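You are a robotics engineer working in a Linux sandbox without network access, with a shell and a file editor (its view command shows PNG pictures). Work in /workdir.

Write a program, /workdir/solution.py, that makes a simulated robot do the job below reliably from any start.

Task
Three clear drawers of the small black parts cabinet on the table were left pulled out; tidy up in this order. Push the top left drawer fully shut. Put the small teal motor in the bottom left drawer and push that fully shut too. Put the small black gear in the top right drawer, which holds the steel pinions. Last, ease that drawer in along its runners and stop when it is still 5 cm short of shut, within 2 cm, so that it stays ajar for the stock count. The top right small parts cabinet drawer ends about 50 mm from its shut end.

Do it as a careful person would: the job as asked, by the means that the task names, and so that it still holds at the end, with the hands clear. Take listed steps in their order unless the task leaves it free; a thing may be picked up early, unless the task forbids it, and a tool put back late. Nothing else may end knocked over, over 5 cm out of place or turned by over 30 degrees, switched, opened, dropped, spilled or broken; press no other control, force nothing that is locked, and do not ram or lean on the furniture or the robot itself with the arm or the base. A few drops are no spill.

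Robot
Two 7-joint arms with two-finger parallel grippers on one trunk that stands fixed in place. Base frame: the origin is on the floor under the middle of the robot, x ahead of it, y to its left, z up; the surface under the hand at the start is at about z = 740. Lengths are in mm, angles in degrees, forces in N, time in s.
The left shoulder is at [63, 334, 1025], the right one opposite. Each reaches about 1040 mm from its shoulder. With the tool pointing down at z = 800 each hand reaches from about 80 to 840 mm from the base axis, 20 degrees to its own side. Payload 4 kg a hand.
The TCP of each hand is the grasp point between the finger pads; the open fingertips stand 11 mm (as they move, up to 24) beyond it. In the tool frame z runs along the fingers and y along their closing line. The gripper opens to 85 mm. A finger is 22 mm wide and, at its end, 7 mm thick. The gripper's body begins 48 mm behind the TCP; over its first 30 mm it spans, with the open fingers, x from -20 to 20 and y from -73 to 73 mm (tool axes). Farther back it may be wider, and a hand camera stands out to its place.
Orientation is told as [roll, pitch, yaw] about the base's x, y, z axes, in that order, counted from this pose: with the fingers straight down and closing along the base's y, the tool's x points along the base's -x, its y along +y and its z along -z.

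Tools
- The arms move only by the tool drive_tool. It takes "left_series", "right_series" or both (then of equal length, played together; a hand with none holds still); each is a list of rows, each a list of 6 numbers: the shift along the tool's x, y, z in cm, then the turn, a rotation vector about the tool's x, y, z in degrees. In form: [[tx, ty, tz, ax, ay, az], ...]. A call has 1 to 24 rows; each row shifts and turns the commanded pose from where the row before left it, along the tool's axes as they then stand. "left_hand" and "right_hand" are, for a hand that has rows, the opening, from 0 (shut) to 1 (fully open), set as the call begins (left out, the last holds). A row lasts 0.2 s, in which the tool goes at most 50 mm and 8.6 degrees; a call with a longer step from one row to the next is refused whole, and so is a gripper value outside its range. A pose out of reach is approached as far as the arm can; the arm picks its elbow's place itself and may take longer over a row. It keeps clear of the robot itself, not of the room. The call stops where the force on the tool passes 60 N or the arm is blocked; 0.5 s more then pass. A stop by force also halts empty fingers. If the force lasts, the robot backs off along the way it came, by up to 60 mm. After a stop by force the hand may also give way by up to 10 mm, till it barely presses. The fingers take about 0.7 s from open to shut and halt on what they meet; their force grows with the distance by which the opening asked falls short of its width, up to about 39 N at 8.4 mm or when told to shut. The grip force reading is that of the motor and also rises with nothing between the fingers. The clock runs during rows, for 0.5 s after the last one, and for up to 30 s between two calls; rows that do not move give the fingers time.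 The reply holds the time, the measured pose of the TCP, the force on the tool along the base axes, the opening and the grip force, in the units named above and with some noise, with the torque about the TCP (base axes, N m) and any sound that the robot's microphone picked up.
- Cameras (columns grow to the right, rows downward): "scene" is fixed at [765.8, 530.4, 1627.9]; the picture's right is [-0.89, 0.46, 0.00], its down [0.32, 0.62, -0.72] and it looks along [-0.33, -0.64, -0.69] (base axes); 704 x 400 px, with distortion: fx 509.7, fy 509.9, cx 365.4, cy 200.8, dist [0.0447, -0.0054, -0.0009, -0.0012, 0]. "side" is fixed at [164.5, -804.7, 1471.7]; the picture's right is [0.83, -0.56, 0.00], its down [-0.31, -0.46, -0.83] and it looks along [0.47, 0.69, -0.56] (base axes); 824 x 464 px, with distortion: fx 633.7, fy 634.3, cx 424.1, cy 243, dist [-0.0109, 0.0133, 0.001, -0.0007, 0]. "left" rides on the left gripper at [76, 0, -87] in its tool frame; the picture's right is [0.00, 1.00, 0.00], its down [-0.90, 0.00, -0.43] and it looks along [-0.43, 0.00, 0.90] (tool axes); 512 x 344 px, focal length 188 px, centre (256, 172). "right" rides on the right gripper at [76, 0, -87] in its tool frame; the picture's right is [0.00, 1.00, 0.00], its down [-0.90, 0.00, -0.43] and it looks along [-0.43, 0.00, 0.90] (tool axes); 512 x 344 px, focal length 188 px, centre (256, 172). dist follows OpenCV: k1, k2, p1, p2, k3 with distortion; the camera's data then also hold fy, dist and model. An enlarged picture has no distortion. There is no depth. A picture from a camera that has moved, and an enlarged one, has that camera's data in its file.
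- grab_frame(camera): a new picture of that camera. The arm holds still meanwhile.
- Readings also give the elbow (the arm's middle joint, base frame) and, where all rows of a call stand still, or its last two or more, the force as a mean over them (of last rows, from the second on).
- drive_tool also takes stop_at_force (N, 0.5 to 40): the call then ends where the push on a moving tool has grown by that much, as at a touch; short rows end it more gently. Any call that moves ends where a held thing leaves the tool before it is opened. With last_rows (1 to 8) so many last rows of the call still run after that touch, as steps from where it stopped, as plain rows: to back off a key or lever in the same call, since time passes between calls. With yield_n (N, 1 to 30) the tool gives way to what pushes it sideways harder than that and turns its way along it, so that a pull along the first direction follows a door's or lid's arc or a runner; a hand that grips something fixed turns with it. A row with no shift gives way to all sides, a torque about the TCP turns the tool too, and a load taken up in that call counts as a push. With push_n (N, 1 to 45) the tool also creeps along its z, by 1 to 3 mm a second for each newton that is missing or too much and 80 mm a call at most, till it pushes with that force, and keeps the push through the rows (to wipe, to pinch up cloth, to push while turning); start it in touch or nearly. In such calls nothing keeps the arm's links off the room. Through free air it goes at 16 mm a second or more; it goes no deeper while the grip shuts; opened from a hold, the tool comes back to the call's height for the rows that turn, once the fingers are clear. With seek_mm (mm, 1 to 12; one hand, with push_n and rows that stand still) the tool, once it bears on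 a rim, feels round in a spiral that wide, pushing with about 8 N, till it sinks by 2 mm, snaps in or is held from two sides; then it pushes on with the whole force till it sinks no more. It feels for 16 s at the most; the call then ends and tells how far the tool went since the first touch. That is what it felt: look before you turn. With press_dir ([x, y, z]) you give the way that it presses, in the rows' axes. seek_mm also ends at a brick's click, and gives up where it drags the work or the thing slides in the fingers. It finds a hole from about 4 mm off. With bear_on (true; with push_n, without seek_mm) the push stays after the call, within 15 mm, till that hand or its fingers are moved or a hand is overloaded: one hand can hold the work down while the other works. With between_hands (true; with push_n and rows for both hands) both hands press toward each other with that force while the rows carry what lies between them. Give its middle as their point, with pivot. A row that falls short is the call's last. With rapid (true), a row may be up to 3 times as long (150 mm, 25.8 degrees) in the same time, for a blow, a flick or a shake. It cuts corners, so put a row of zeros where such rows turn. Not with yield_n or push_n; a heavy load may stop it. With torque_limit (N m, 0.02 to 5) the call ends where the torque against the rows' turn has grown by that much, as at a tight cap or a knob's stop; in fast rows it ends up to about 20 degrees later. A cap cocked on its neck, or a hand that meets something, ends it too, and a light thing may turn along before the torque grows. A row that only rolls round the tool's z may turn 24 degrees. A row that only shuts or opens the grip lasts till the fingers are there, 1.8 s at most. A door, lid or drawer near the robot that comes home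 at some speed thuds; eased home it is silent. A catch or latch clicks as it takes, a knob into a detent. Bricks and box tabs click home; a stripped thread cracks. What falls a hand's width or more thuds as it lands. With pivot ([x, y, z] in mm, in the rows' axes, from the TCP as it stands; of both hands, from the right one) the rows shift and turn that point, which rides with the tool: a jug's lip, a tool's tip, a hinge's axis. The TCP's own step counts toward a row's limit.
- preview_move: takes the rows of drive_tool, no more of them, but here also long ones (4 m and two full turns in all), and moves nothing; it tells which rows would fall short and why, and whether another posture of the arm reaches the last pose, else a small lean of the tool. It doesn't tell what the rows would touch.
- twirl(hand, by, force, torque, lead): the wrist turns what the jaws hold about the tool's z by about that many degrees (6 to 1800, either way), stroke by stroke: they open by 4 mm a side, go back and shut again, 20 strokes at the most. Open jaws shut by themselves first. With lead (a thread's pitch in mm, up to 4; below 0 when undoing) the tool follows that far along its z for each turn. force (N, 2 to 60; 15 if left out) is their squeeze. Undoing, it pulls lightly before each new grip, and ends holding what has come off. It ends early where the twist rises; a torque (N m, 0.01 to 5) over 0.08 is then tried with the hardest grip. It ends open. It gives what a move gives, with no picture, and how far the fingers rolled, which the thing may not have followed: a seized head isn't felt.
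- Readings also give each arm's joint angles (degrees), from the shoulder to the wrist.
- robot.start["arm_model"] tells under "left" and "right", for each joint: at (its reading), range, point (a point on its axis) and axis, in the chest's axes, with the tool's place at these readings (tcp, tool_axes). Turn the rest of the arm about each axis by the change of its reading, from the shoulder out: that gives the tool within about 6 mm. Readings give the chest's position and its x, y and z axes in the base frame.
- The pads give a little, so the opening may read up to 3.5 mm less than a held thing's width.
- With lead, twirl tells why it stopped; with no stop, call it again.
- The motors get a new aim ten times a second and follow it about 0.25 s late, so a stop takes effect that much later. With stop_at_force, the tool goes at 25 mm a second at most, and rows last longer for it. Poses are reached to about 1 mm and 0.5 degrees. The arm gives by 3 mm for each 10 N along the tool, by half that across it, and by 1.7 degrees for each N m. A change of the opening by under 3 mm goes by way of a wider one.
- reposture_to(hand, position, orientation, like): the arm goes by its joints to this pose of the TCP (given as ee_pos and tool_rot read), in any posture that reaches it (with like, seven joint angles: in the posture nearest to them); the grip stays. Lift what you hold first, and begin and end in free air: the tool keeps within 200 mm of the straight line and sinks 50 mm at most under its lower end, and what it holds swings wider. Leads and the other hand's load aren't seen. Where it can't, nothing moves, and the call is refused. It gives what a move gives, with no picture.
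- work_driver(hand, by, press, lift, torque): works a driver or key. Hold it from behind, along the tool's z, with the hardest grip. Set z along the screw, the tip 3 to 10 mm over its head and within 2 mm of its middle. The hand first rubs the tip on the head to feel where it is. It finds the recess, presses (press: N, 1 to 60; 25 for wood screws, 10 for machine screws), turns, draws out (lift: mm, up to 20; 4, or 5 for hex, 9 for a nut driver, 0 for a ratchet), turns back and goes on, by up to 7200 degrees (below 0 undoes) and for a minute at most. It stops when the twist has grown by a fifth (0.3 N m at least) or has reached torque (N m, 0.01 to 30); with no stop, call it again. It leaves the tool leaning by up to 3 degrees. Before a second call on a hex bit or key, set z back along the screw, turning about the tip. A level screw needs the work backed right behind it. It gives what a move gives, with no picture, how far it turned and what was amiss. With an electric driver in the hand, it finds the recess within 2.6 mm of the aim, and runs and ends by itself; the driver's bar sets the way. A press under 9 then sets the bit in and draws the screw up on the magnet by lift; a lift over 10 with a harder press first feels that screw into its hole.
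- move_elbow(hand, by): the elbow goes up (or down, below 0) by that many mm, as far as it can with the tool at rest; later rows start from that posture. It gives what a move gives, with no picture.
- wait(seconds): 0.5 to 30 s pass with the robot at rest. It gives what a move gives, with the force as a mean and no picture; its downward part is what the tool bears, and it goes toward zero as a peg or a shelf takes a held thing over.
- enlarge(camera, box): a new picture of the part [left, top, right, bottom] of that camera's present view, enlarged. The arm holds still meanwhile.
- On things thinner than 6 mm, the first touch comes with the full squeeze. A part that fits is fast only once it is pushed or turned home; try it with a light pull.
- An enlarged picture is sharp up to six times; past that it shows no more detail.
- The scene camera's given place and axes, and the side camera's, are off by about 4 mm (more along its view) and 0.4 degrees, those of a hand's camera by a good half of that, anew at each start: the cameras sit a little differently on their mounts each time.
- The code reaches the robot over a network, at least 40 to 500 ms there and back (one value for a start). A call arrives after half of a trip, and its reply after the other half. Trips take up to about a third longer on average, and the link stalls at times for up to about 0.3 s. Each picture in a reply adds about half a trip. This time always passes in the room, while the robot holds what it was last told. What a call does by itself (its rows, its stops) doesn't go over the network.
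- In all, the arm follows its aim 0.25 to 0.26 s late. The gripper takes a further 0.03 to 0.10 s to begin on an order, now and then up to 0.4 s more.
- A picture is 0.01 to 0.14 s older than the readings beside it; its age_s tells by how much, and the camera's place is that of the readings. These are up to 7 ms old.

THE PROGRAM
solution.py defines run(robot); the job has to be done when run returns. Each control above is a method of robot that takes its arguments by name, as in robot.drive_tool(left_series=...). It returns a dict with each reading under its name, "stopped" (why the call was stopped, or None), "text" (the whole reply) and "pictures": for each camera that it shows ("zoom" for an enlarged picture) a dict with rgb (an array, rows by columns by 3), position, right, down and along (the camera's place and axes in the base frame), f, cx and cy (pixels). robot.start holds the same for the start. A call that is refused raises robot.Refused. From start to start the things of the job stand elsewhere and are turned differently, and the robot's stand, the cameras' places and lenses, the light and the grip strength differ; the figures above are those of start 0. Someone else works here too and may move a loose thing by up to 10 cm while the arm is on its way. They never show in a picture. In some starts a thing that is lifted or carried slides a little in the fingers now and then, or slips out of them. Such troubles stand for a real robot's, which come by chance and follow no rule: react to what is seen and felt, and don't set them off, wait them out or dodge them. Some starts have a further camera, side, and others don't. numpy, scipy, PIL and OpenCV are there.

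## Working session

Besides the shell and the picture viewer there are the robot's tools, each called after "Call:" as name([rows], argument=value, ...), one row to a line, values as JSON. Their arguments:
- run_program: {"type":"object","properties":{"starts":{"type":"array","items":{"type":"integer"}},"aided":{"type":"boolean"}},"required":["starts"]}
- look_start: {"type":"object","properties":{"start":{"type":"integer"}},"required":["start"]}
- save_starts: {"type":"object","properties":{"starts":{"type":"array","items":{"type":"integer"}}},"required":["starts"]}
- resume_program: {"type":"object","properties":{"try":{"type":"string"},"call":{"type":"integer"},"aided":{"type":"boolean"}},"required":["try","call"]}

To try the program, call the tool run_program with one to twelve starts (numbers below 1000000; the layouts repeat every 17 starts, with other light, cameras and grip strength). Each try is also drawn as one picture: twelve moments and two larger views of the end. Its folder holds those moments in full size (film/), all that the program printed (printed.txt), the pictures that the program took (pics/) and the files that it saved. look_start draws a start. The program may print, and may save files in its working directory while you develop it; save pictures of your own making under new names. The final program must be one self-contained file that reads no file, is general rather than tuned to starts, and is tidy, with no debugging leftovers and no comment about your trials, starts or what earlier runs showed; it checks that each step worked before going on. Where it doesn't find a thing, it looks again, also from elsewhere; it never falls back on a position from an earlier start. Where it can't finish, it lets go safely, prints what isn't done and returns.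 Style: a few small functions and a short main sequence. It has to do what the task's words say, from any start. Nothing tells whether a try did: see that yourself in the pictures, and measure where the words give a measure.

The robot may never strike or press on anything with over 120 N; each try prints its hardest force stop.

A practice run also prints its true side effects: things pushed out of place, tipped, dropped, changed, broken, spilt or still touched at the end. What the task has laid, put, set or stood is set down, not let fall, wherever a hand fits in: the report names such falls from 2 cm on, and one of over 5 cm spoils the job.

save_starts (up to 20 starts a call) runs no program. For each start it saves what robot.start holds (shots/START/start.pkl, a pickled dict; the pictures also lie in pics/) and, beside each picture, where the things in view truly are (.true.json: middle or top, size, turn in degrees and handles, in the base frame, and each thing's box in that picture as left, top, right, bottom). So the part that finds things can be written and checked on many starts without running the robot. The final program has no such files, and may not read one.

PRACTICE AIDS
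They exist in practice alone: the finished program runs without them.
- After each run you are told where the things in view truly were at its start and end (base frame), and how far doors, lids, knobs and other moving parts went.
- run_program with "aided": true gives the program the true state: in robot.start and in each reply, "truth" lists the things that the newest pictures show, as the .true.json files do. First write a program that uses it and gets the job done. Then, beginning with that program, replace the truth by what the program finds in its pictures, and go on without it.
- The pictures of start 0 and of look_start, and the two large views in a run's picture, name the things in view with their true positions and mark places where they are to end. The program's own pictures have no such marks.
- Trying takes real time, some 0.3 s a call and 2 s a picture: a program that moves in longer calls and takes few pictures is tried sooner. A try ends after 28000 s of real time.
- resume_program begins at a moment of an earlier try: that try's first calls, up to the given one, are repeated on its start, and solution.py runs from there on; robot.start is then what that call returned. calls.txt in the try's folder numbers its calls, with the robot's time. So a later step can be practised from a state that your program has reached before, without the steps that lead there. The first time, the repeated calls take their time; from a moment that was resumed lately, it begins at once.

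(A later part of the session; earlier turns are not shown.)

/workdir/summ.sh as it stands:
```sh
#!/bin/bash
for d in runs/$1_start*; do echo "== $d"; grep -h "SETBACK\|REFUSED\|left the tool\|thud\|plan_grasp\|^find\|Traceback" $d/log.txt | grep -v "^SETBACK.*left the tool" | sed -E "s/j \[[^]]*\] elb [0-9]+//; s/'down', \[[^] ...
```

Call:
run_program(starts=[207,153,199,218,226,229,219,167,184,186,171,189], aided=true)

```text
start 207: the program ran to its end; ended at 273 s after 164 calls; force stops 0; side effects: none; picture: runs/030_start207/film.png
truly, at the start (base frame, mm): top left small parts cabinet drawer middle [770.0, -73.0, 925.0], slid to 80.0 (shut 0.0, open 117.0); spare motor middle [382.0, 259.0, 756.0], turned -80.0 degrees; bottom left small parts cabinet drawer inside top [741.0, -73.0, 752.0], turned -90.0 degrees; bottom left small parts cabinet drawer middle [740.0, -73.0, 770.0], slid to 110.0 (shut 0.0, open 117.0); small spur gear middle [346.0, 26.0, 746.0], turned 30.0 degrees; top right small parts cabinet drawer inside top [741.0, -187.0, 906.0], turned -90.0 degrees; top right small parts cabinet drawer middle [740.0, -187.0, 925.0], slid to 110.0 (shut 0.0, open 117.0); pinion gear middle [693.0, -188.0, 912.0], turned -9.0 degrees; pinion gear middle [696.0, -213.0, 912.0], turned 83.0 degrees; pinion gear middle [698.0, -157.0, 912.0], turned 115.0 degrees; pinion gear middle [723.0, -217.0, 912.0], turned -37.0 degrees; pinion gear middle [727.0, -187.0, 912.0], turned -113.0 degrees; parts scale tare button middle [474.0, -205.0, 759.0], slid to -0.0 (shut 0.0, open 2.0); bearing bush middle [724.0, -105.0, 910.0], turned -62.0 degrees; bearing bush middle [726.0, -70.0, 910.0], turned -134.0 degrees; pinion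 gear middle [755.0, -160.0, 912.0], turned -178.0 degrees
truly, at the end (base frame, mm): top left small parts cabinet drawer middle [850.0, -73.0, 925.0], slid to -0.0 (shut 0.0, open 117.0); spare motor middle [829.0, -72.0, 768.0], turned 73.0 degrees; bottom left small parts cabinet drawer middle [850.0, -73.0, 770.0], slid to -0.0 (shut 0.0, open 117.0); small spur gear middle [813.0, -200.0, 913.0], turned -18.0 degrees; top right small parts cabinet drawer inside top [800.0, -187.0, 906.0], turned -90.0 degrees; top right small parts cabinet drawer middle [799.0, -187.0, 925.0], slid to 51.1 (shut 0.0, open 117.0)
truly, parts that move: top left small parts cabinet drawer slides from 0 (shut) to 117 (open) mm: 80 at the start, -0 to 80 on the way, -0 at the end; bottom left small parts cabinet drawer slides from 0 (shut) to 117 (open) mm: 110 at the start, -0 to 110 on the way, -0 at the end; top right small parts cabinet drawer slides from 0 (shut) to 117 (open) mm: 110 at the start, 51.1 to 111.8 on the way, 51.1 at the end; parts scale tare button slides from 0 (shut) to 2 (open) mm: -0 at the start, -0 to -0 on the way, -0 at the end; middle left small parts cabinet drawer slides from 0 (shut) to 117 (open) mm: 0 at the start, 0 to 0 on the way, 0 at the end; bottom right small parts cabinet drawer slides from 0 (shut) to 117 (open) mm: 0 at the start, 0 to 0 on the way, 0 at the end; middle right small parts cabinet drawer slides from 0 (shut) to 117 (open) mm: 0 at the start, 0 to 0 on the way, 0 at the end; light switch rocker turns from -7 (shut) to 7 (open) degrees: 7 at the start, 7 to 7 on the way, 7 at the end
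Done; the top right drawer is open by 50 mm.

start 153: the program ran to its end; ended at 322 s after 187 calls; force stops 0; side effects: none; picture: runs/030_start153/film.png
truly, at the start (base frame, mm): top left small parts cabinet drawer middle [820.0, -223.0, 925.0], slid to 80.0 (shut 0.0, open 117.0); spare motor middle [415.0, 153.0, 756.0], turned -9.0 degrees; bottom left small parts cabinet drawer inside top [791.0, -223.0, 752.0], turned -90.0 degrees; bottom left small parts cabinet drawer middle [790.0, -223.0, 770.0], slid to 110.0 (shut 0.0, open 117.0); small spur gear middle [361.0, -146.0, 746.0], turned -40.0 degrees; top right small parts cabinet drawer inside top [791.0, -337.0, 906.0], turned -90.0 degrees; top right small parts cabinet drawer middle [790.0, -337.0, 925.0], slid to 110.0 (shut 0.0, open 117.0); nylon spacer middle [545.0, 90.0, 749.0], turned -90.0 degrees; nylon spacer middle [570.0, 130.0, 749.0], turned -90.0 degrees; screw tub middle [580.0, -100.0, 758.0], turned -80.0 degrees
truly, at the end (base frame, mm): top left small parts cabinet drawer middle [900.0, -223.0, 925.0], slid to -0.0 (shut 0.0, open 117.0); spare motor middle [883.0, -221.0, 768.0], turned -108.0 degrees; bottom left small parts cabinet drawer middle [900.0, -223.0, 770.0], slid to -0.0 (shut 0.0, open 117.0); small spur gear middle [862.0, -351.0, 913.0], turned -96.0 degrees; top right small parts cabinet drawer inside top [850.0, -337.0, 906.0], turned -90.0 degrees; top right small parts cabinet drawer middle [848.0, -337.0, 925.0], slid to 51.6 (shut 0.0, open 117.0)
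truly, parts that move: top left small parts cabinet drawer slides from 0 (shut) to 117 (open) mm: 80 at the start, -0 to 80 on the way, -0 at the end; bottom left small parts cabinet drawer slides from 0 (shut) to 117 (open) mm: 110 at the start, -0 to 110 on the way, -0 at the end; top right small parts cabinet drawer slides from 0 (shut) to 117 (open) mm: 110 at the start, 51.6 to 115.3 on the way, 51.6 at the end; parts scale tare button slides from 0 (shut) to 2 (open) mm: -0 at the start, -0 to -0 on the way, -0 at the end; middle left small parts cabinet drawer slides from 0 (shut) to 117 (open) mm: 0 at the start, 0 to 0 on the way, 0 at the end
Done; the top right drawer is open by 51 mm.

start 199: the program ran to its end; ended at 291 s after 163 calls; force stops 0; side effects: none; picture: runs/030_start199/film.png
truly, at the start (base frame, mm): top left small parts cabinet drawer middle [920.0, 77.0, 925.0], slid to 80.0 (shut 0.0, open 117.0); spare motor middle [455.0, 145.0, 756.0], turned -154.0 degrees; bottom left small parts cabinet drawer inside top [892.0, 77.0, 752.0], turned -90.0 degrees; bottom left small parts cabinet drawer middle [890.0, 77.0, 770.0], slid to 110.0 (shut 0.0, open 117.0); small spur gear middle [557.0, 259.0, 746.0], turned 88.0 degrees; top right small parts cabinet drawer inside top [891.0, -37.0, 906.0], turned -90.0 degrees; top right small parts cabinet drawer middle [890.0, -37.0, 925.0], slid to 110.0 (shut 0.0, open 117.0)
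truly, at the end (base frame, mm): top left small parts cabinet drawer middle [1000.0, 77.0, 925.0], slid to -0.0 (shut 0.0, open 117.0); spare motor middle [980.0, 79.0, 768.0], turned -104.0 degrees; bottom left small parts cabinet drawer middle [1000.0, 77.0, 770.0], slid to -0.0 (shut 0.0, open 117.0); small spur gear middle [970.0, -54.0, 913.0], turned 93.0 degrees; top right small parts cabinet drawer inside top [950.0, -37.0, 906.0], turned -90.0 degrees; top right small parts cabinet drawer middle [948.0, -37.0, 925.0], slid to 51.9 (shut 0.0, open 117.0)
truly, parts that move: top left small parts cabinet drawer slides from 0 (shut) to 117 (open) mm: 80 at the start, -0 to 80 on the way, -0 at the end; bottom left small parts cabinet drawer slides from 0 (shut) to 117 (open) mm: 110 at the start, -0 to 110 on the way, -0 at the end; top right small parts cabinet drawer slides from 0 (shut) to 117 (open) mm: 110 at the start, 51.9 to 112.5 on the way, 51.9 at the end; parts scale tare button slides from 0 (shut) to 2 (open) mm: -0 at the start, -0 to -0 on the way, -0 at the end; middle left small parts cabinet drawer slides from 0 (shut) to 117 (open) mm: 0 at the start, 0 to 0 on the way, 0 at the end
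Done; the top right drawer is open by 53 mm.

start 218: the program ran to its end; ended at 308 s after 171 calls; force stops 0; side effects: none; picture: runs/030_start218/film.png
truly, at the start (base frame, mm): top left small parts cabinet drawer middle [870.0, 327.0, 925.0], slid to 80.0 (shut 0.0, open 117.0); spare motor middle [524.0, 511.0, 756.0], turned -52.0 degrees; bottom left small parts cabinet drawer inside top [842.0, 327.0, 752.0], turned -90.0 degrees; bottom left small parts cabinet drawer middle [840.0, 327.0, 770.0], slid to 110.0 (shut 0.0, open 117.0); small spur gear middle [378.0, 380.0, 746.0], turned 150.0 degrees; top right small parts cabinet drawer inside top [842.0, 213.0, 906.0], turned -90.0 degrees; top right small parts cabinet drawer middle [840.0, 213.0, 925.0], slid to 110.0 (shut 0.0, open 117.0); hand brush middle [660.0, -300.0, 999.0], turned -90.0 degrees
truly, at the end (base frame, mm): top left small parts cabinet drawer middle [950.0, 327.0, 925.0], slid to -0.0 (shut 0.0, open 117.0); spare motor middle [933.0, 330.0, 768.0], turned -108.0 degrees; bottom left small parts cabinet drawer middle [950.0, 327.0, 770.0], slid to -0.0 (shut 0.0, open 117.0); small spur gear middle [914.0, 202.0, 913.0], turned 84.0 degrees; top right small parts cabinet drawer inside top [901.0, 213.0, 906.0], turned -90.0 degrees; top right small parts cabinet drawer middle [899.0, 213.0, 925.0], slid to 50.9 (shut 0.0, open 117.0); hand brush middle [660.0, -300.0, 999.0], turned -90.0 degrees
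truly, parts that move: top left small parts cabinet drawer slides from 0 (shut) to 117 (open) mm: 80 at the start, -0 to 80 on the way, -0 at the end; bottom left small parts cabinet drawer slides from 0 (shut) to 117 (open) mm: 110 at the start, -0 to 110 on the way, -0 at the end; top right small parts cabinet drawer slides from 0 (shut) to 117 (open) mm: 110 at the start, 50.9 to 110 on the way, 50.9 at the end; parts scale tare button slides from 0 (shut) to 2 (open) mm: -0 at the start, -0 to -0 on the way, -0 at the end; top tool cabinet drawer slides from 0 (shut) to 375 (open) mm: 0 at the start, 0 to 0 on the way, 0 at the end; second tool cabinet drawer slides from 0 (shut) to 375 (open) mm: 0 at the start, 0 to 0 on the way, 0 at the end; middle left small parts cabinet drawer slides from 0 (shut) to 117 (open) mm: 0 at the start, 0 to 0 on the way, 0 at the end; middle right small parts cabinet drawer slides from 0 (shut) to 117 (open) mm: 0 at the start, 0 to 0 on the way, 0 at the end
Done; the top right drawer is open by 50 mm.

start 226: the program ran to its end; ended at 320 s after 170 calls; force stops 0; side effects: none; picture: runs/030_start226/film.png
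truly, at the start (base frame, mm): top left small parts cabinet drawer middle [820.0, 177.0, 925.0], slid to 80.0 (shut 0.0, open 117.0); spare motor middle [364.0, 512.0, 756.0], turned 53.0 degrees; bottom left small parts cabinet drawer inside top [792.0, 177.0, 752.0], turned -90.0 degrees; bottom left small parts cabinet drawer middle [790.0, 177.0, 770.0], slid to 110.0 (shut 0.0, open 117.0); small spur gear middle [353.0, 213.0, 746.0], turned -42.0 degrees; top right small parts cabinet drawer inside top [792.0, 63.0, 906.0], turned -90.0 degrees; top right small parts cabinet drawer middle [790.0, 63.0, 925.0], slid to 110.0 (shut 0.0, open 117.0); pinion gear middle [746.0, 37.0, 912.0], turned 83.0 degrees; pinion gear middle [743.0, 62.0, 912.0], turned -9.0 degrees; pinion gear middle [748.0, 93.0, 912.0], turned 115.0 degrees; pinion gear middle [773.0, 33.0, 912.0], turned -37.0 degrees; parts scale tare button middle [524.0, 45.0, 759.0], slid to -0.0 (shut 0.0, open 2.0); pinion gear middle [777.0, 63.0, 912.0], turned -113.0 degrees; pinion gear middle [778.0, 95.0, 912.0], turned 85.0 degrees
truly, at the end (base frame, mm): top left small parts cabinet drawer middle [900.0, 177.0, 925.0], slid to -0.0 (shut 0.0, open 117.0); spare motor middle [879.0, 179.0, 768.0], turned 72.0 degrees; bottom left small parts cabinet drawer middle [900.0, 177.0, 770.0], slid to -0.0 (shut 0.0, open 117.0); small spur gear middle [865.0, 53.0, 913.0], turned -69.0 degrees; top right small parts cabinet drawer inside top [851.0, 63.0, 906.0], turned -90.0 degrees; top right small parts cabinet drawer middle [850.0, 63.0, 925.0], slid to 50.4 (shut 0.0, open 117.0); hand brush middle [610.0, -450.0, 999.0], turned -90.0 degrees
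truly, parts that move: top left small parts cabinet drawer slides from 0 (shut) to 117 (open) mm: 80 at the start, -0 to 80 on the way, -0 at the end; bottom left small parts cabinet drawer slides from 0 (shut) to 117 (open) mm: 110 at the start, -0 to 110 on the way, -0 at the end; top right small parts cabinet drawer slides from 0 (shut) to 117 (open) mm: 110 at the start, 50.4 to 110.5 on the way, 50.4 at the end; parts scale tare button slides from 0 (shut) to 2 (open) mm: -0 at the start, -0 to -0 on the way, -0 at the end; top tool cabinet drawer slides from 0 (shut) to 375 (open) mm: 0 at the start, 0 to 0 on the way, 0 at the end; second tool cabinet drawer slides from 0 (shut) to 375 (open) mm: 0 at the start, 0 to 0 on the way, 0 at the end; middle left small parts cabinet drawer slides from 0 (shut) to 117 (open) mm: 0 at the start, 0 to 0 on the way, 0 at the end; middle right small parts cabinet drawer slides from 0 (shut) to 117 (open) mm: 0 at the start, 0 to 0 on the way, 0 at the end
Done; the top right drawer is open by 50 mm.

start 229: the program ran to its end; ended at 280 s after 163 calls; force stops 0; side effects: none; picture: runs/030_start229/film.png
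truly, at the start (base frame, mm): top left small parts cabinet drawer middle [776.0, -454.0, 925.0], slid to 80.0 (shut 0.0, open 117.0); spare motor middle [476.0, -2.0, 756.0], turned -174.0 degrees; bottom left small parts cabinet drawer inside top [756.0, -434.0, 752.0], turned -135.0 degrees; bottom left small parts cabinet drawer middle [754.0, -433.0, 770.0], slid to 110.0 (shut 0.0, open 117.0); small spur gear middle [577.0, -106.0, 746.0], turned -177.0 degrees; top right small parts cabinet drawer inside top [675.0, -515.0, 906.0], turned -135.0 degrees; top right small parts cabinet drawer middle [674.0, -514.0, 925.0], slid to 110.0 (shut 0.0, open 117.0)
truly, at the end (base frame, mm): top left small parts cabinet drawer middle [832.0, -511.0, 925.0], slid to -0.0 (shut 0.0, open 117.0); spare motor middle [821.0, -499.0, 768.0], turned 28.0 degrees; bottom left small parts cabinet drawer inside top [833.0, -512.0, 752.0], turned -135.0 degrees; bottom left small parts cabinet drawer middle [832.0, -511.0, 770.0], slid to -0.0 (shut 0.0, open 117.0); small spur gear middle [716.0, -574.0, 913.0], turned 115.0 degrees; top right small parts cabinet drawer inside top [716.0, -556.0, 906.0], turned -135.0 degrees; top right small parts cabinet drawer middle [715.0, -555.0, 925.0], slid to 51.4 (shut 0.0, open 117.0)
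truly, parts that move: top left small parts cabinet drawer slides from 0 (shut) to 117 (open) mm: 80 at the start, -0 to 80 on the way, -0 at the end; bottom left small parts cabinet drawer slides from 0 (shut) to 117 (open) mm: 110 at the start, -0 to 110 on the way, -0 at the end; top right small parts cabinet drawer slides from 0 (shut) to 117 (open) mm: 110 at the start, 51.4 to 112.4 on the way, 51.4 at the end; parts scale tare button slides from 0 (shut) to 2 (open) mm: -0 at the start, -0 to -0 on the way, -0 at the end; middle left small parts cabinet drawer slides from 0 (shut) to 117 (open) mm: 0 at the start, 0 to 0 on the way, 0 at the end; middle right small parts cabinet drawer slides from 0 (shut) to 117 (open) mm: 0 at the start, 0 to 0 on the way, 0 at the end
Done; the top right drawer is open by 50 mm.

start 219: the program ran to its end; ended at 289 s after 162 calls; force stops 0; side effects: none; picture: runs/030_start219/film.png
truly, at the start (base frame, mm): top left small parts cabinet drawer middle [870.0, -173.0, 925.0], slid to 80.0 (shut 0.0, open 117.0); spare motor middle [375.0, -40.0, 756.0], turned 71.0 degrees; bottom left small parts cabinet drawer inside top [841.0, -173.0, 752.0], turned -90.0 degrees; bottom left small parts cabinet drawer middle [840.0, -173.0, 770.0], slid to 110.0 (shut 0.0, open 117.0); small spur gear middle [528.0, -104.0, 746.0], turned 25.0 degrees; top right small parts cabinet drawer middle [840.0, -287.0, 925.0], slid to 110.0 (shut 0.0, open 117.0)
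truly, at the end (base frame, mm): top left small parts cabinet drawer middle [950.0, -173.0, 925.0], slid to -0.0 (shut 0.0, open 117.0); spare motor middle [932.0, -174.0, 768.0], turned 71.0 degrees; bottom left small parts cabinet drawer middle [950.0, -173.0, 770.0], slid to -0.0 (shut 0.0, open 117.0); small spur gear middle [912.0, -303.0, 913.0], turned -21.0 degrees; top right small parts cabinet drawer middle [899.0, -287.0, 925.0], slid to 51.0 (shut 0.0, open 117.0)
truly, parts that move: top left small parts cabinet drawer slides from 0 (shut) to 117 (open) mm: 80 at the start, -0 to 80 on the way, -0 at the end; bottom left small parts cabinet drawer slides from 0 (shut) to 117 (open) mm: 110 at the start, -0 to 110.4 on the way, -0 at the end; top right small parts cabinet drawer slides from 0 (shut) to 117 (open) mm: 110 at the start, 51 to 116.5 on the way, 51 at the end; parts scale tare button slides from 0 (shut) to 2 (open) mm: -0 at the start, -0 to -0 on the way, -0 at the end; middle left small parts cabinet drawer slides from 0 (shut) to 117 (open) mm: 0 at the start, 0 to 0 on the way, 0 at the end; middle right small parts cabinet drawer slides from 0 (shut) to 117 (open) mm: 0 at the start, 0 to 0 on the way, 0 at the end
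Done; the top right drawer is open by 50 mm.

start 167: the program ran to its end; ended at 351 s after 200 calls; force stops 0; side effects: none; picture: runs/030_start167/film.png
truly, at the start (base frame, mm): top left small parts cabinet drawer middle [870.0, 327.0, 925.0], slid to 80.0 (shut 0.0, open 117.0); spare motor middle [524.0, 511.0, 756.0], turned -52.0 degrees; bottom left small parts cabinet drawer inside top [841.0, 327.0, 752.0], turned -90.0 degrees; bottom left small parts cabinet drawer middle [840.0, 327.0, 770.0], slid to 110.0 (shut 0.0, open 117.0); small spur gear middle [378.0, 380.0, 746.0], turned 150.0 degrees; top right small parts cabinet drawer inside top [841.0, 213.0, 906.0], turned -90.0 degrees; top right small parts cabinet drawer middle [840.0, 213.0, 925.0], slid to 110.0 (shut 0.0, open 117.0); hand brush middle [660.0, -300.0, 999.0], turned -90.0 degrees; pinion gear middle [796.0, 187.0, 912.0], turned 83.0 degrees; parts scale tare button middle [574.0, 195.0, 759.0], slid to -0.0 (shut 0.0, open 2.0)
truly, at the end (base frame, mm): top left small parts cabinet drawer middle [950.0, 327.0, 925.0], slid to -0.0 (shut 0.0, open 117.0); spare motor middle [935.0, 329.0, 768.0], turned -110.0 degrees; bottom left small parts cabinet drawer middle [950.0, 327.0, 770.0], slid to -0.0 (shut 0.0, open 117.0); small spur gear middle [914.0, 204.0, 918.0], turned 80.0 degrees; top right small parts cabinet drawer inside top [901.0, 213.0, 906.0], turned -90.0 degrees; top right small parts cabinet drawer middle [899.0, 213.0, 925.0], slid to 50.5 (shut 0.0, open 117.0); hand brush middle [660.0, -300.0, 999.0], turned -90.0 degrees
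truly, parts that move: top left small parts cabinet drawer slides from 0 (shut) to 117 (open) mm: 80 at the start, -0 to 80 on the way, -0 at the end; bottom left small parts cabinet drawer slides from 0 (shut) to 117 (open) mm: 110 at the start, -0 to 110 on the way, -0 at the end; top right small parts cabinet drawer slides from 0 (shut) to 117 (open) mm: 110 at the start, 50.5 to 110.1 on the way, 50.5 at the end; parts scale tare button slides from 0 (shut) to 2 (open) mm: -0 at the start, -0 to -0 on the way, -0 at the end; top tool cabinet drawer slides from 0 (shut) to 375 (open) mm: 0 at the start, 0 to 0 on the way, 0 at the end; second tool cabinet drawer slides from 0 (shut) to 375 (open) mm: 0 at the start, 0 to 0 on the way, 0 at the end; middle left small parts cabinet drawer slides from 0 (shut) to 117 (open) mm: 0 at the start, 0 to 0 on the way, 0 at the end
Done; the top right drawer is open by 50 mm.

start 184: the program ran to its end; ended at 299 s after 186 calls; force stops 0; side effects: none; picture: runs/030_start184/film.png
truly, at the start (base frame, mm): top left small parts cabinet drawer middle [870.0, 327.0, 925.0], slid to 80.0 (shut 0.0, open 117.0); spare motor middle [524.0, 511.0, 756.0], turned -52.0 degrees; bottom left small parts cabinet drawer inside top [842.0, 327.0, 752.0], turned -90.0 degrees; bottom left small parts cabinet drawer middle [840.0, 327.0, 770.0], slid to 110.0 (shut 0.0, open 117.0); small spur gear middle [378.0, 380.0, 746.0], turned 150.0 degrees; top right small parts cabinet drawer inside top [842.0, 213.0, 906.0], turned -90.0 degrees; top right small parts cabinet drawer middle [840.0, 213.0, 925.0], slid to 110.0 (shut 0.0, open 117.0); hand brush middle [660.0, -300.0, 999.0], turned -90.0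 degrees
truly, at the end (base frame, mm): top left small parts cabinet drawer middle [950.0, 327.0, 925.0], slid to -0.0 (shut 0.0, open 117.0); spare motor middle [933.0, 329.0, 768.0], turned -107.0 degrees; bottom left small parts cabinet drawer inside top [952.0, 327.0, 752.0], turned -90.0 degrees; bottom left small parts cabinet drawer middle [950.0, 327.0, 770.0], slid to -0.0 (shut 0.0, open 117.0); small spur gear middle [915.0, 200.0, 913.0], turned 85.0 degrees; top right small parts cabinet drawer inside top [902.0, 213.0, 906.0], turned -90.0 degrees; top right small parts cabinet drawer middle [901.0, 213.0, 925.0], slid to 49.4 (shut 0.0, open 117.0); hand brush middle [660.0, -300.0, 999.0], turned -90.0 degrees
truly, parts that move: top left small parts cabinet drawer slides from 0 (shut) to 117 (open) mm: 80 at the start, -0 to 80 on the way, -0 at the end; bottom left small parts cabinet drawer slides from 0 (shut) to 117 (open) mm: 110 at the start, -0 to 110 on the way, -0 at the end; top right small parts cabinet drawer slides from 0 (shut) to 117 (open) mm: 110 at the start, 49.4 to 112.5 on the way, 49.4 at the end; parts scale tare button slides from 0 (shut) to 2 (open) mm: -0 at the start, -0 to -0 on the way, -0 at the end; top tool cabinet drawer slides from 0 (shut) to 375 (open) mm: 0 at the start, 0 to 0 on the way, 0 at the end; second tool cabinet drawer slides from 0 (shut) to 375 (open) mm: 0 at the start, 0 to 0 on the way, 0 at the end; middle left small parts cabinet drawer slides from 0 (shut) to 117 (open) mm: 0 at the start, 0 to 0 on the way, 0 at the end; middle right small parts cabinet drawer slides from 0 (shut) to 117 (open) mm: 0 at the start, 0 to 0 on the way, 0 at the end
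Done; the top right drawer is open by 50 mm.

start 186: the program ran to its end; ended at 334 s after 162 calls; force stops 0; side effects: none; picture: runs/030_start186/film.png
truly, at the start (base frame, mm): top left small parts cabinet drawer middle [820.0, -223.0, 925.0], slid to 80.0 (shut 0.0, open 117.0); spare motor middle [315.0, 48.0, 756.0], turned 11.0 degrees; bottom left small parts cabinet drawer inside top [791.0, -223.0, 752.0], turned -90.0 degrees; bottom left small parts cabinet drawer middle [790.0, -223.0, 770.0], slid to 110.0 (shut 0.0, open 117.0); small spur gear middle [431.0, -125.0, 746.0], turned 164.0 degrees; top right small parts cabinet drawer inside top [791.0, -337.0, 906.0], turned -90.0 degrees; top right small parts cabinet drawer middle [790.0, -337.0, 925.0], slid to 110.0 (shut 0.0, open 117.0); nylon spacer middle [545.0, 90.0, 749.0], turned -90.0 degrees; screw tub middle [580.0, -100.0, 758.0], turned -80.0 degrees; nylon spacer middle [570.0, 130.0, 749.0], turned -90.0 degrees; bearing bush middle [775.0, -193.0, 910.0], turned -159.0 degrees
truly, at the end (base frame, mm): top left small parts cabinet drawer middle [900.0, -223.0, 925.0], slid to -0.0 (shut 0.0, open 117.0); spare motor middle [884.0, -226.0, 768.0], turned -107.0 degrees; bottom left small parts cabinet drawer middle [900.0, -223.0, 770.0], slid to -0.0 (shut 0.0, open 117.0); small spur gear middle [863.0, -353.0, 913.0], turned 135.0 degrees; top right small parts cabinet drawer inside top [850.0, -337.0, 906.0], turned -90.0 degrees; top right small parts cabinet drawer middle [848.0, -337.0, 925.0], slid to 51.6 (shut 0.0, open 117.0)
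truly, parts that move: top left small parts cabinet drawer slides from 0 (shut) to 117 (open) mm: 80 at the start, -0 to 80 on the way, -0 at the end; bottom left small parts cabinet drawer slides from 0 (shut) to 117 (open) mm: 110 at the start, -0 to 110 on the way, -0 at the end; top right small parts cabinet drawer slides from 0 (shut) to 117 (open) mm: 110 at the start, 51.6 to 114.3 on the way, 51.6 at the end; parts scale tare button slides from 0 (shut) to 2 (open) mm: -0 at the start, -0 to -0 on the way, -0 at the end; middle left small parts cabinet drawer slides from 0 (shut) to 117 (open) mm: 0 at the start, 0 to 0 on the way, 0 at the end; middle right small parts cabinet drawer slides from 0 (shut) to 117 (open) mm: 0 at the start, 0 to 0 on the way, 0 at the end
Done; the top right drawer is open by 52 mm.

start 171: the program ran to its end; ended at 317 s after 162 calls; force stops 0; side effects: none; picture: runs/030_start171/film.png
truly, at the start (base frame, mm): top left small parts cabinet drawer middle [920.0, -23.0, 925.0], slid to 80.0 (shut 0.0, open 117.0); spare motor middle [460.0, 239.0, 756.0], turned 89.0 degrees; bottom left small parts cabinet drawer inside top [891.0, -23.0, 752.0], turned -90.0 degrees; bottom left small parts cabinet drawer middle [890.0, -23.0, 770.0], slid to 110.0 (shut 0.0, open 117.0); small spur gear middle [578.0, 51.0, 746.0], turned -109.0 degrees; top right small parts cabinet drawer inside top [891.0, -137.0, 906.0], turned -90.0 degrees; top right small parts cabinet drawer middle [890.0, -137.0, 925.0], slid to 110.0 (shut 0.0, open 117.0)
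truly, at the end (base frame, mm): top left small parts cabinet drawer middle [1000.0, -23.0, 925.0], slid to -0.0 (shut 0.0, open 117.0); spare motor middle [979.0, -19.0, 768.0], turned 72.0 degrees; bottom left small parts cabinet drawer middle [1000.0, -23.0, 770.0], slid to -0.0 (shut 0.0, open 117.0); small spur gear middle [963.0, -149.0, 913.0], turned -142.0 degrees; top right small parts cabinet drawer inside top [950.0, -137.0, 906.0], turned -90.0 degrees; top right small parts cabinet drawer middle [949.0, -137.0, 925.0], slid to 51.3 (shut 0.0, open 117.0)
truly, parts that move: top left small parts cabinet drawer slides from 0 (shut) to 117 (open) mm: 80 at the start, -0 to 80 on the way, -0 at the end; bottom left small parts cabinet drawer slides from 0 (shut) to 117 (open) mm: 110 at the start, -0 to 110.4 on the way, -0 at the end; top right small parts cabinet drawer slides from 0 (shut) to 117 (open) mm: 110 at the start, 51.3 to 110.5 on the way, 51.3 at the end; parts scale tare button slides from 0 (shut) to 2 (open) mm: -0 at the start, -0 to -0 on the way, -0 at the end; middle left small parts cabinet drawer slides from 0 (shut) to 117 (open) mm: 0 at the start, 0 to 0 on the way, 0 at the end
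Done; the top right drawer is open by 52 mm.

start 189: the program ran to its end; ended at 310 s after 189 calls; force stops 0; side effects: none; picture: runs/030_start189/film.png
truly, at the start (base frame, mm): top left small parts cabinet drawer middle [870.0, -73.0, 925.0], slid to 80.0 (shut 0.0, open 117.0); spare motor middle [326.0, 60.0, 756.0], turned 83.0 degrees; bottom left small parts cabinet drawer inside top [841.0, -73.0, 752.0], turned -90.0 degrees; bottom left small parts cabinet drawer middle [840.0, -73.0, 770.0], slid to 110.0 (shut 0.0, open 117.0); small spur gear middle [541.0, 120.0, 746.0], turned 85.0 degrees; top right small parts cabinet drawer inside top [841.0, -187.0, 906.0], turned -90.0 degrees; top right small parts cabinet drawer middle [840.0, -187.0, 925.0], slid to 110.0 (shut 0.0, open 117.0); parts scale tare button middle [574.0, -205.0, 759.0], slid to -0.0 (shut 0.0, open 2.0)
truly, at the end (base frame, mm): top left small parts cabinet drawer middle [950.0, -73.0, 925.0], slid to -0.0 (shut 0.0, open 117.0); spare motor middle [930.0, -70.0, 768.0], turned 68.0 degrees; bottom left small parts cabinet drawer middle [950.0, -73.0, 770.0], slid to -0.0 (shut 0.0, open 117.0); small spur gear middle [915.0, -199.0, 913.0], turned 80.0 degrees; top right small parts cabinet drawer inside top [902.0, -187.0, 906.0], turned -90.0 degrees; top right small parts cabinet drawer middle [900.0, -187.0, 925.0], slid to 49.8 (shut 0.0, open 117.0)
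truly, parts that move: top left small parts cabinet drawer slides from 0 (shut) to 117 (open) mm: 80 at the start, -0 to 80 on the way, -0 at the end; bottom left small parts cabinet drawer slides from 0 (shut) to 117 (open) mm: 110 at the start, -0 to 110 on the way, -0 at the end; top right small parts cabinet drawer slides from 0 (shut) to 117 (open) mm: 110 at the start, 49.8 to 110.6 on the way, 49.8 at the end; parts scale tare button slides from 0 (shut) to 2 (open) mm: -0 at the start, -0 to -0 on the way, -0 at the end; middle left small parts cabinet drawer slides from 0 (shut) to 117 (open) mm: 0 at the start, 0 to 0 on the way, 0 at the end; middle right small parts cabinet drawer slides from 0 (shut) to 117 (open) mm: 0 at the start, 0 to 0 on the way, 0 at the end
Done; the top right drawer is open by 50 mm.
```

```bash
cd /workdir; ./summ.sh 030 | grep -v "^find\|^plan_grasp"; cp dev/main.py dev/main_v8.py; awk 'length>100' dev/main.py | awk '{print length}' | sort -n | uniq -c; python3 -m pyflakes dev/main.py 2>&1 | head
```

```text
== runs/030_start153
SETBACK the motor is not where it was
== runs/030_start167
SETBACK the gear is not where it was
== runs/030_start171
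== runs/030_start184
== runs/030_start186
== runs/030_start189
SETBACK the motor is not where it was
== runs/030_start199
== runs/030_start207
== runs/030_start218
== runs/030_start219
== runs/030_start226
== runs/030_start229
      5 101
      5 102
      4 103
      3 104
      1 105
      2 106
python3.13: No module named pyflakes
```

View /workdir/runs/030_start167/film.png

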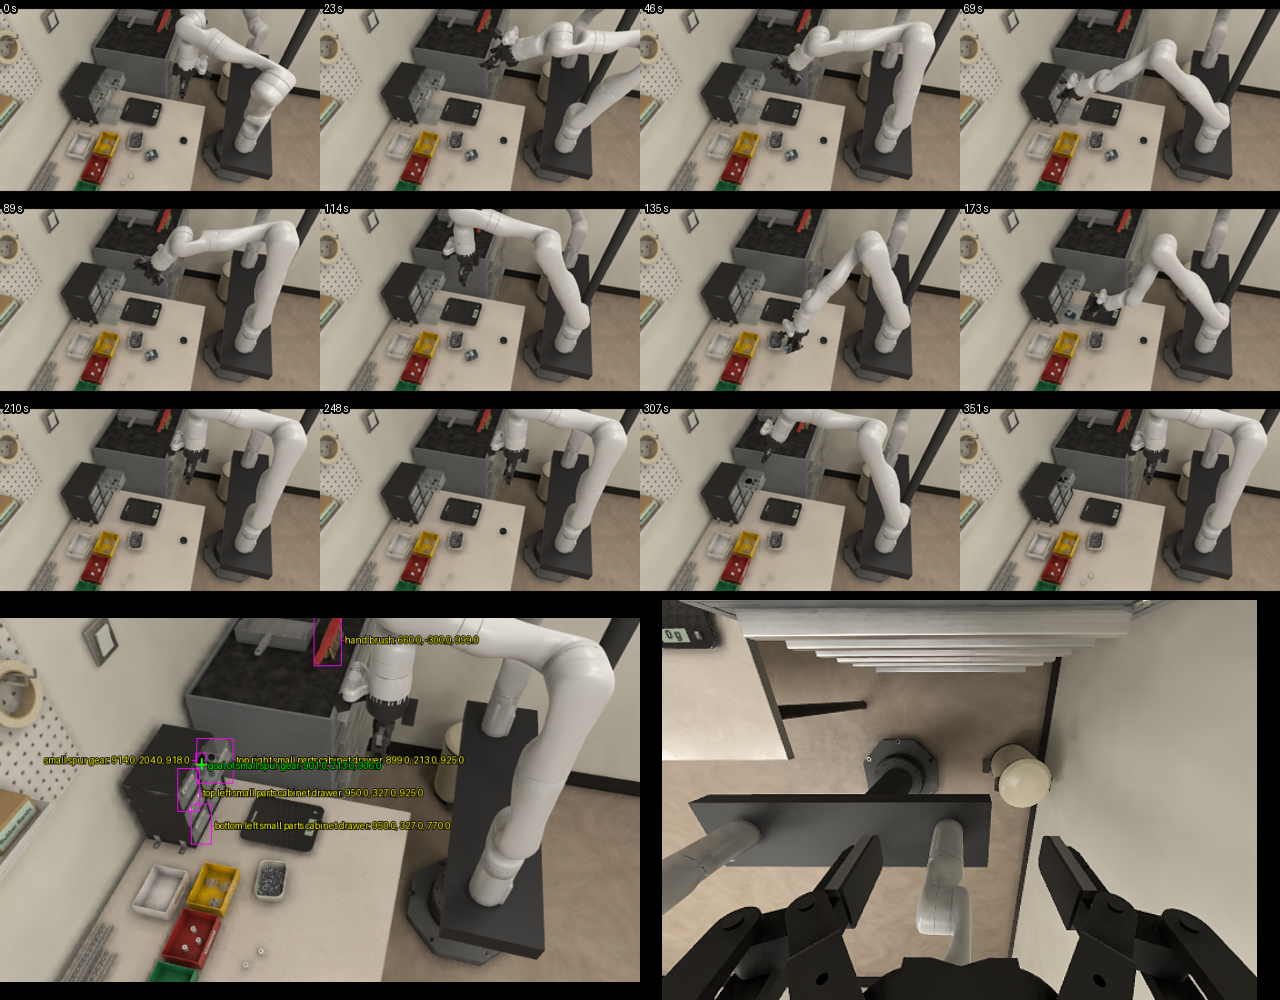

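```bash
cd /workdir; awk 'length>100 {print NR": "$0}' dev/main.py
```

```text
172:             contrast = np.roll(mean, side * (half + 2), axis) - np.roll(mean, side * (half - 2), axis)
197:     return outline_score(np.tanh(border(-band) - border(band))) * np.minimum(0.4 + 2.4 * lettering, 1)
213:             front = sum(np.maximum(scores[d], 0) for d in LEFT_SHUT) * (abs(xs) <= 12 * step)[:, None]
244:     """From 0 to 1: whether the thing's colour shows there, and doesn't go on as on a larger thing."""
256:     """How clearly six spokes show over each of the feet; they mark the gear even on black ground."""
282:     fit = best_of(lambda tries: score(tries, 2, partial(np.mean, axis=(1, 2))), fit, fine, fine, 4 * fine)
310:     return [fit.foot for fit in sorted(fits, key=lambda fit: -fit.clarity)[:3] if fit.clarity > 0.05]
325:     return nearer._replace(foot=raised(nearer, height), clarity=one.clarity + other.clarity + base / 1000)
335:     """Of the places in the drawer that the hand fits into, the one farthest from the parts there."""
405:         if not all(275 < apart(tip - WRIST * axes[:, 2], self.shoulder) < 729 for tip, axes in path):
431:         """Creep toward the pose till something touches; tell how far short of it that left the hand."""
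451:                                                  orientation=[0, 0, 180], like=[0, 5, 0, 65, 0, 110, 0])
474:         fixed = [Camera(robot, name) for name in ('scene', 'side') if name in robot.start['pictures']]
513:         views = [(arm, (cabinet.at(-back, 0, high) - axes @ [76, 0, -110], axes)) for arm, axes in views]
525:         for guess, (camera, picture) in product(cabinet_guesses(pictures), zip(rig.cameras, pictures)):
546:             sightings += filter(None, (recognise(arm.camera.close_up(spot, 85, picture), thing, spot)
556:     views = [(arm, (tip, aim(cabinet.yaw, tilt))) for tilt in (30, 42, 55) for arm in rig.nearest(tip)]
587:         cabinet.origin = cabinet.origin + inward * np.clip((arm.pose()[0] - at(0)[0]) @ inward, -10, 10)
612:     """The poses that take a thing into a drawer: abreast, before, over and in it, and on its floor."""
675:     ledge = 16 if thing == GEAR and attempt > 2 else 0  # blocked from every side, it lies on something
```

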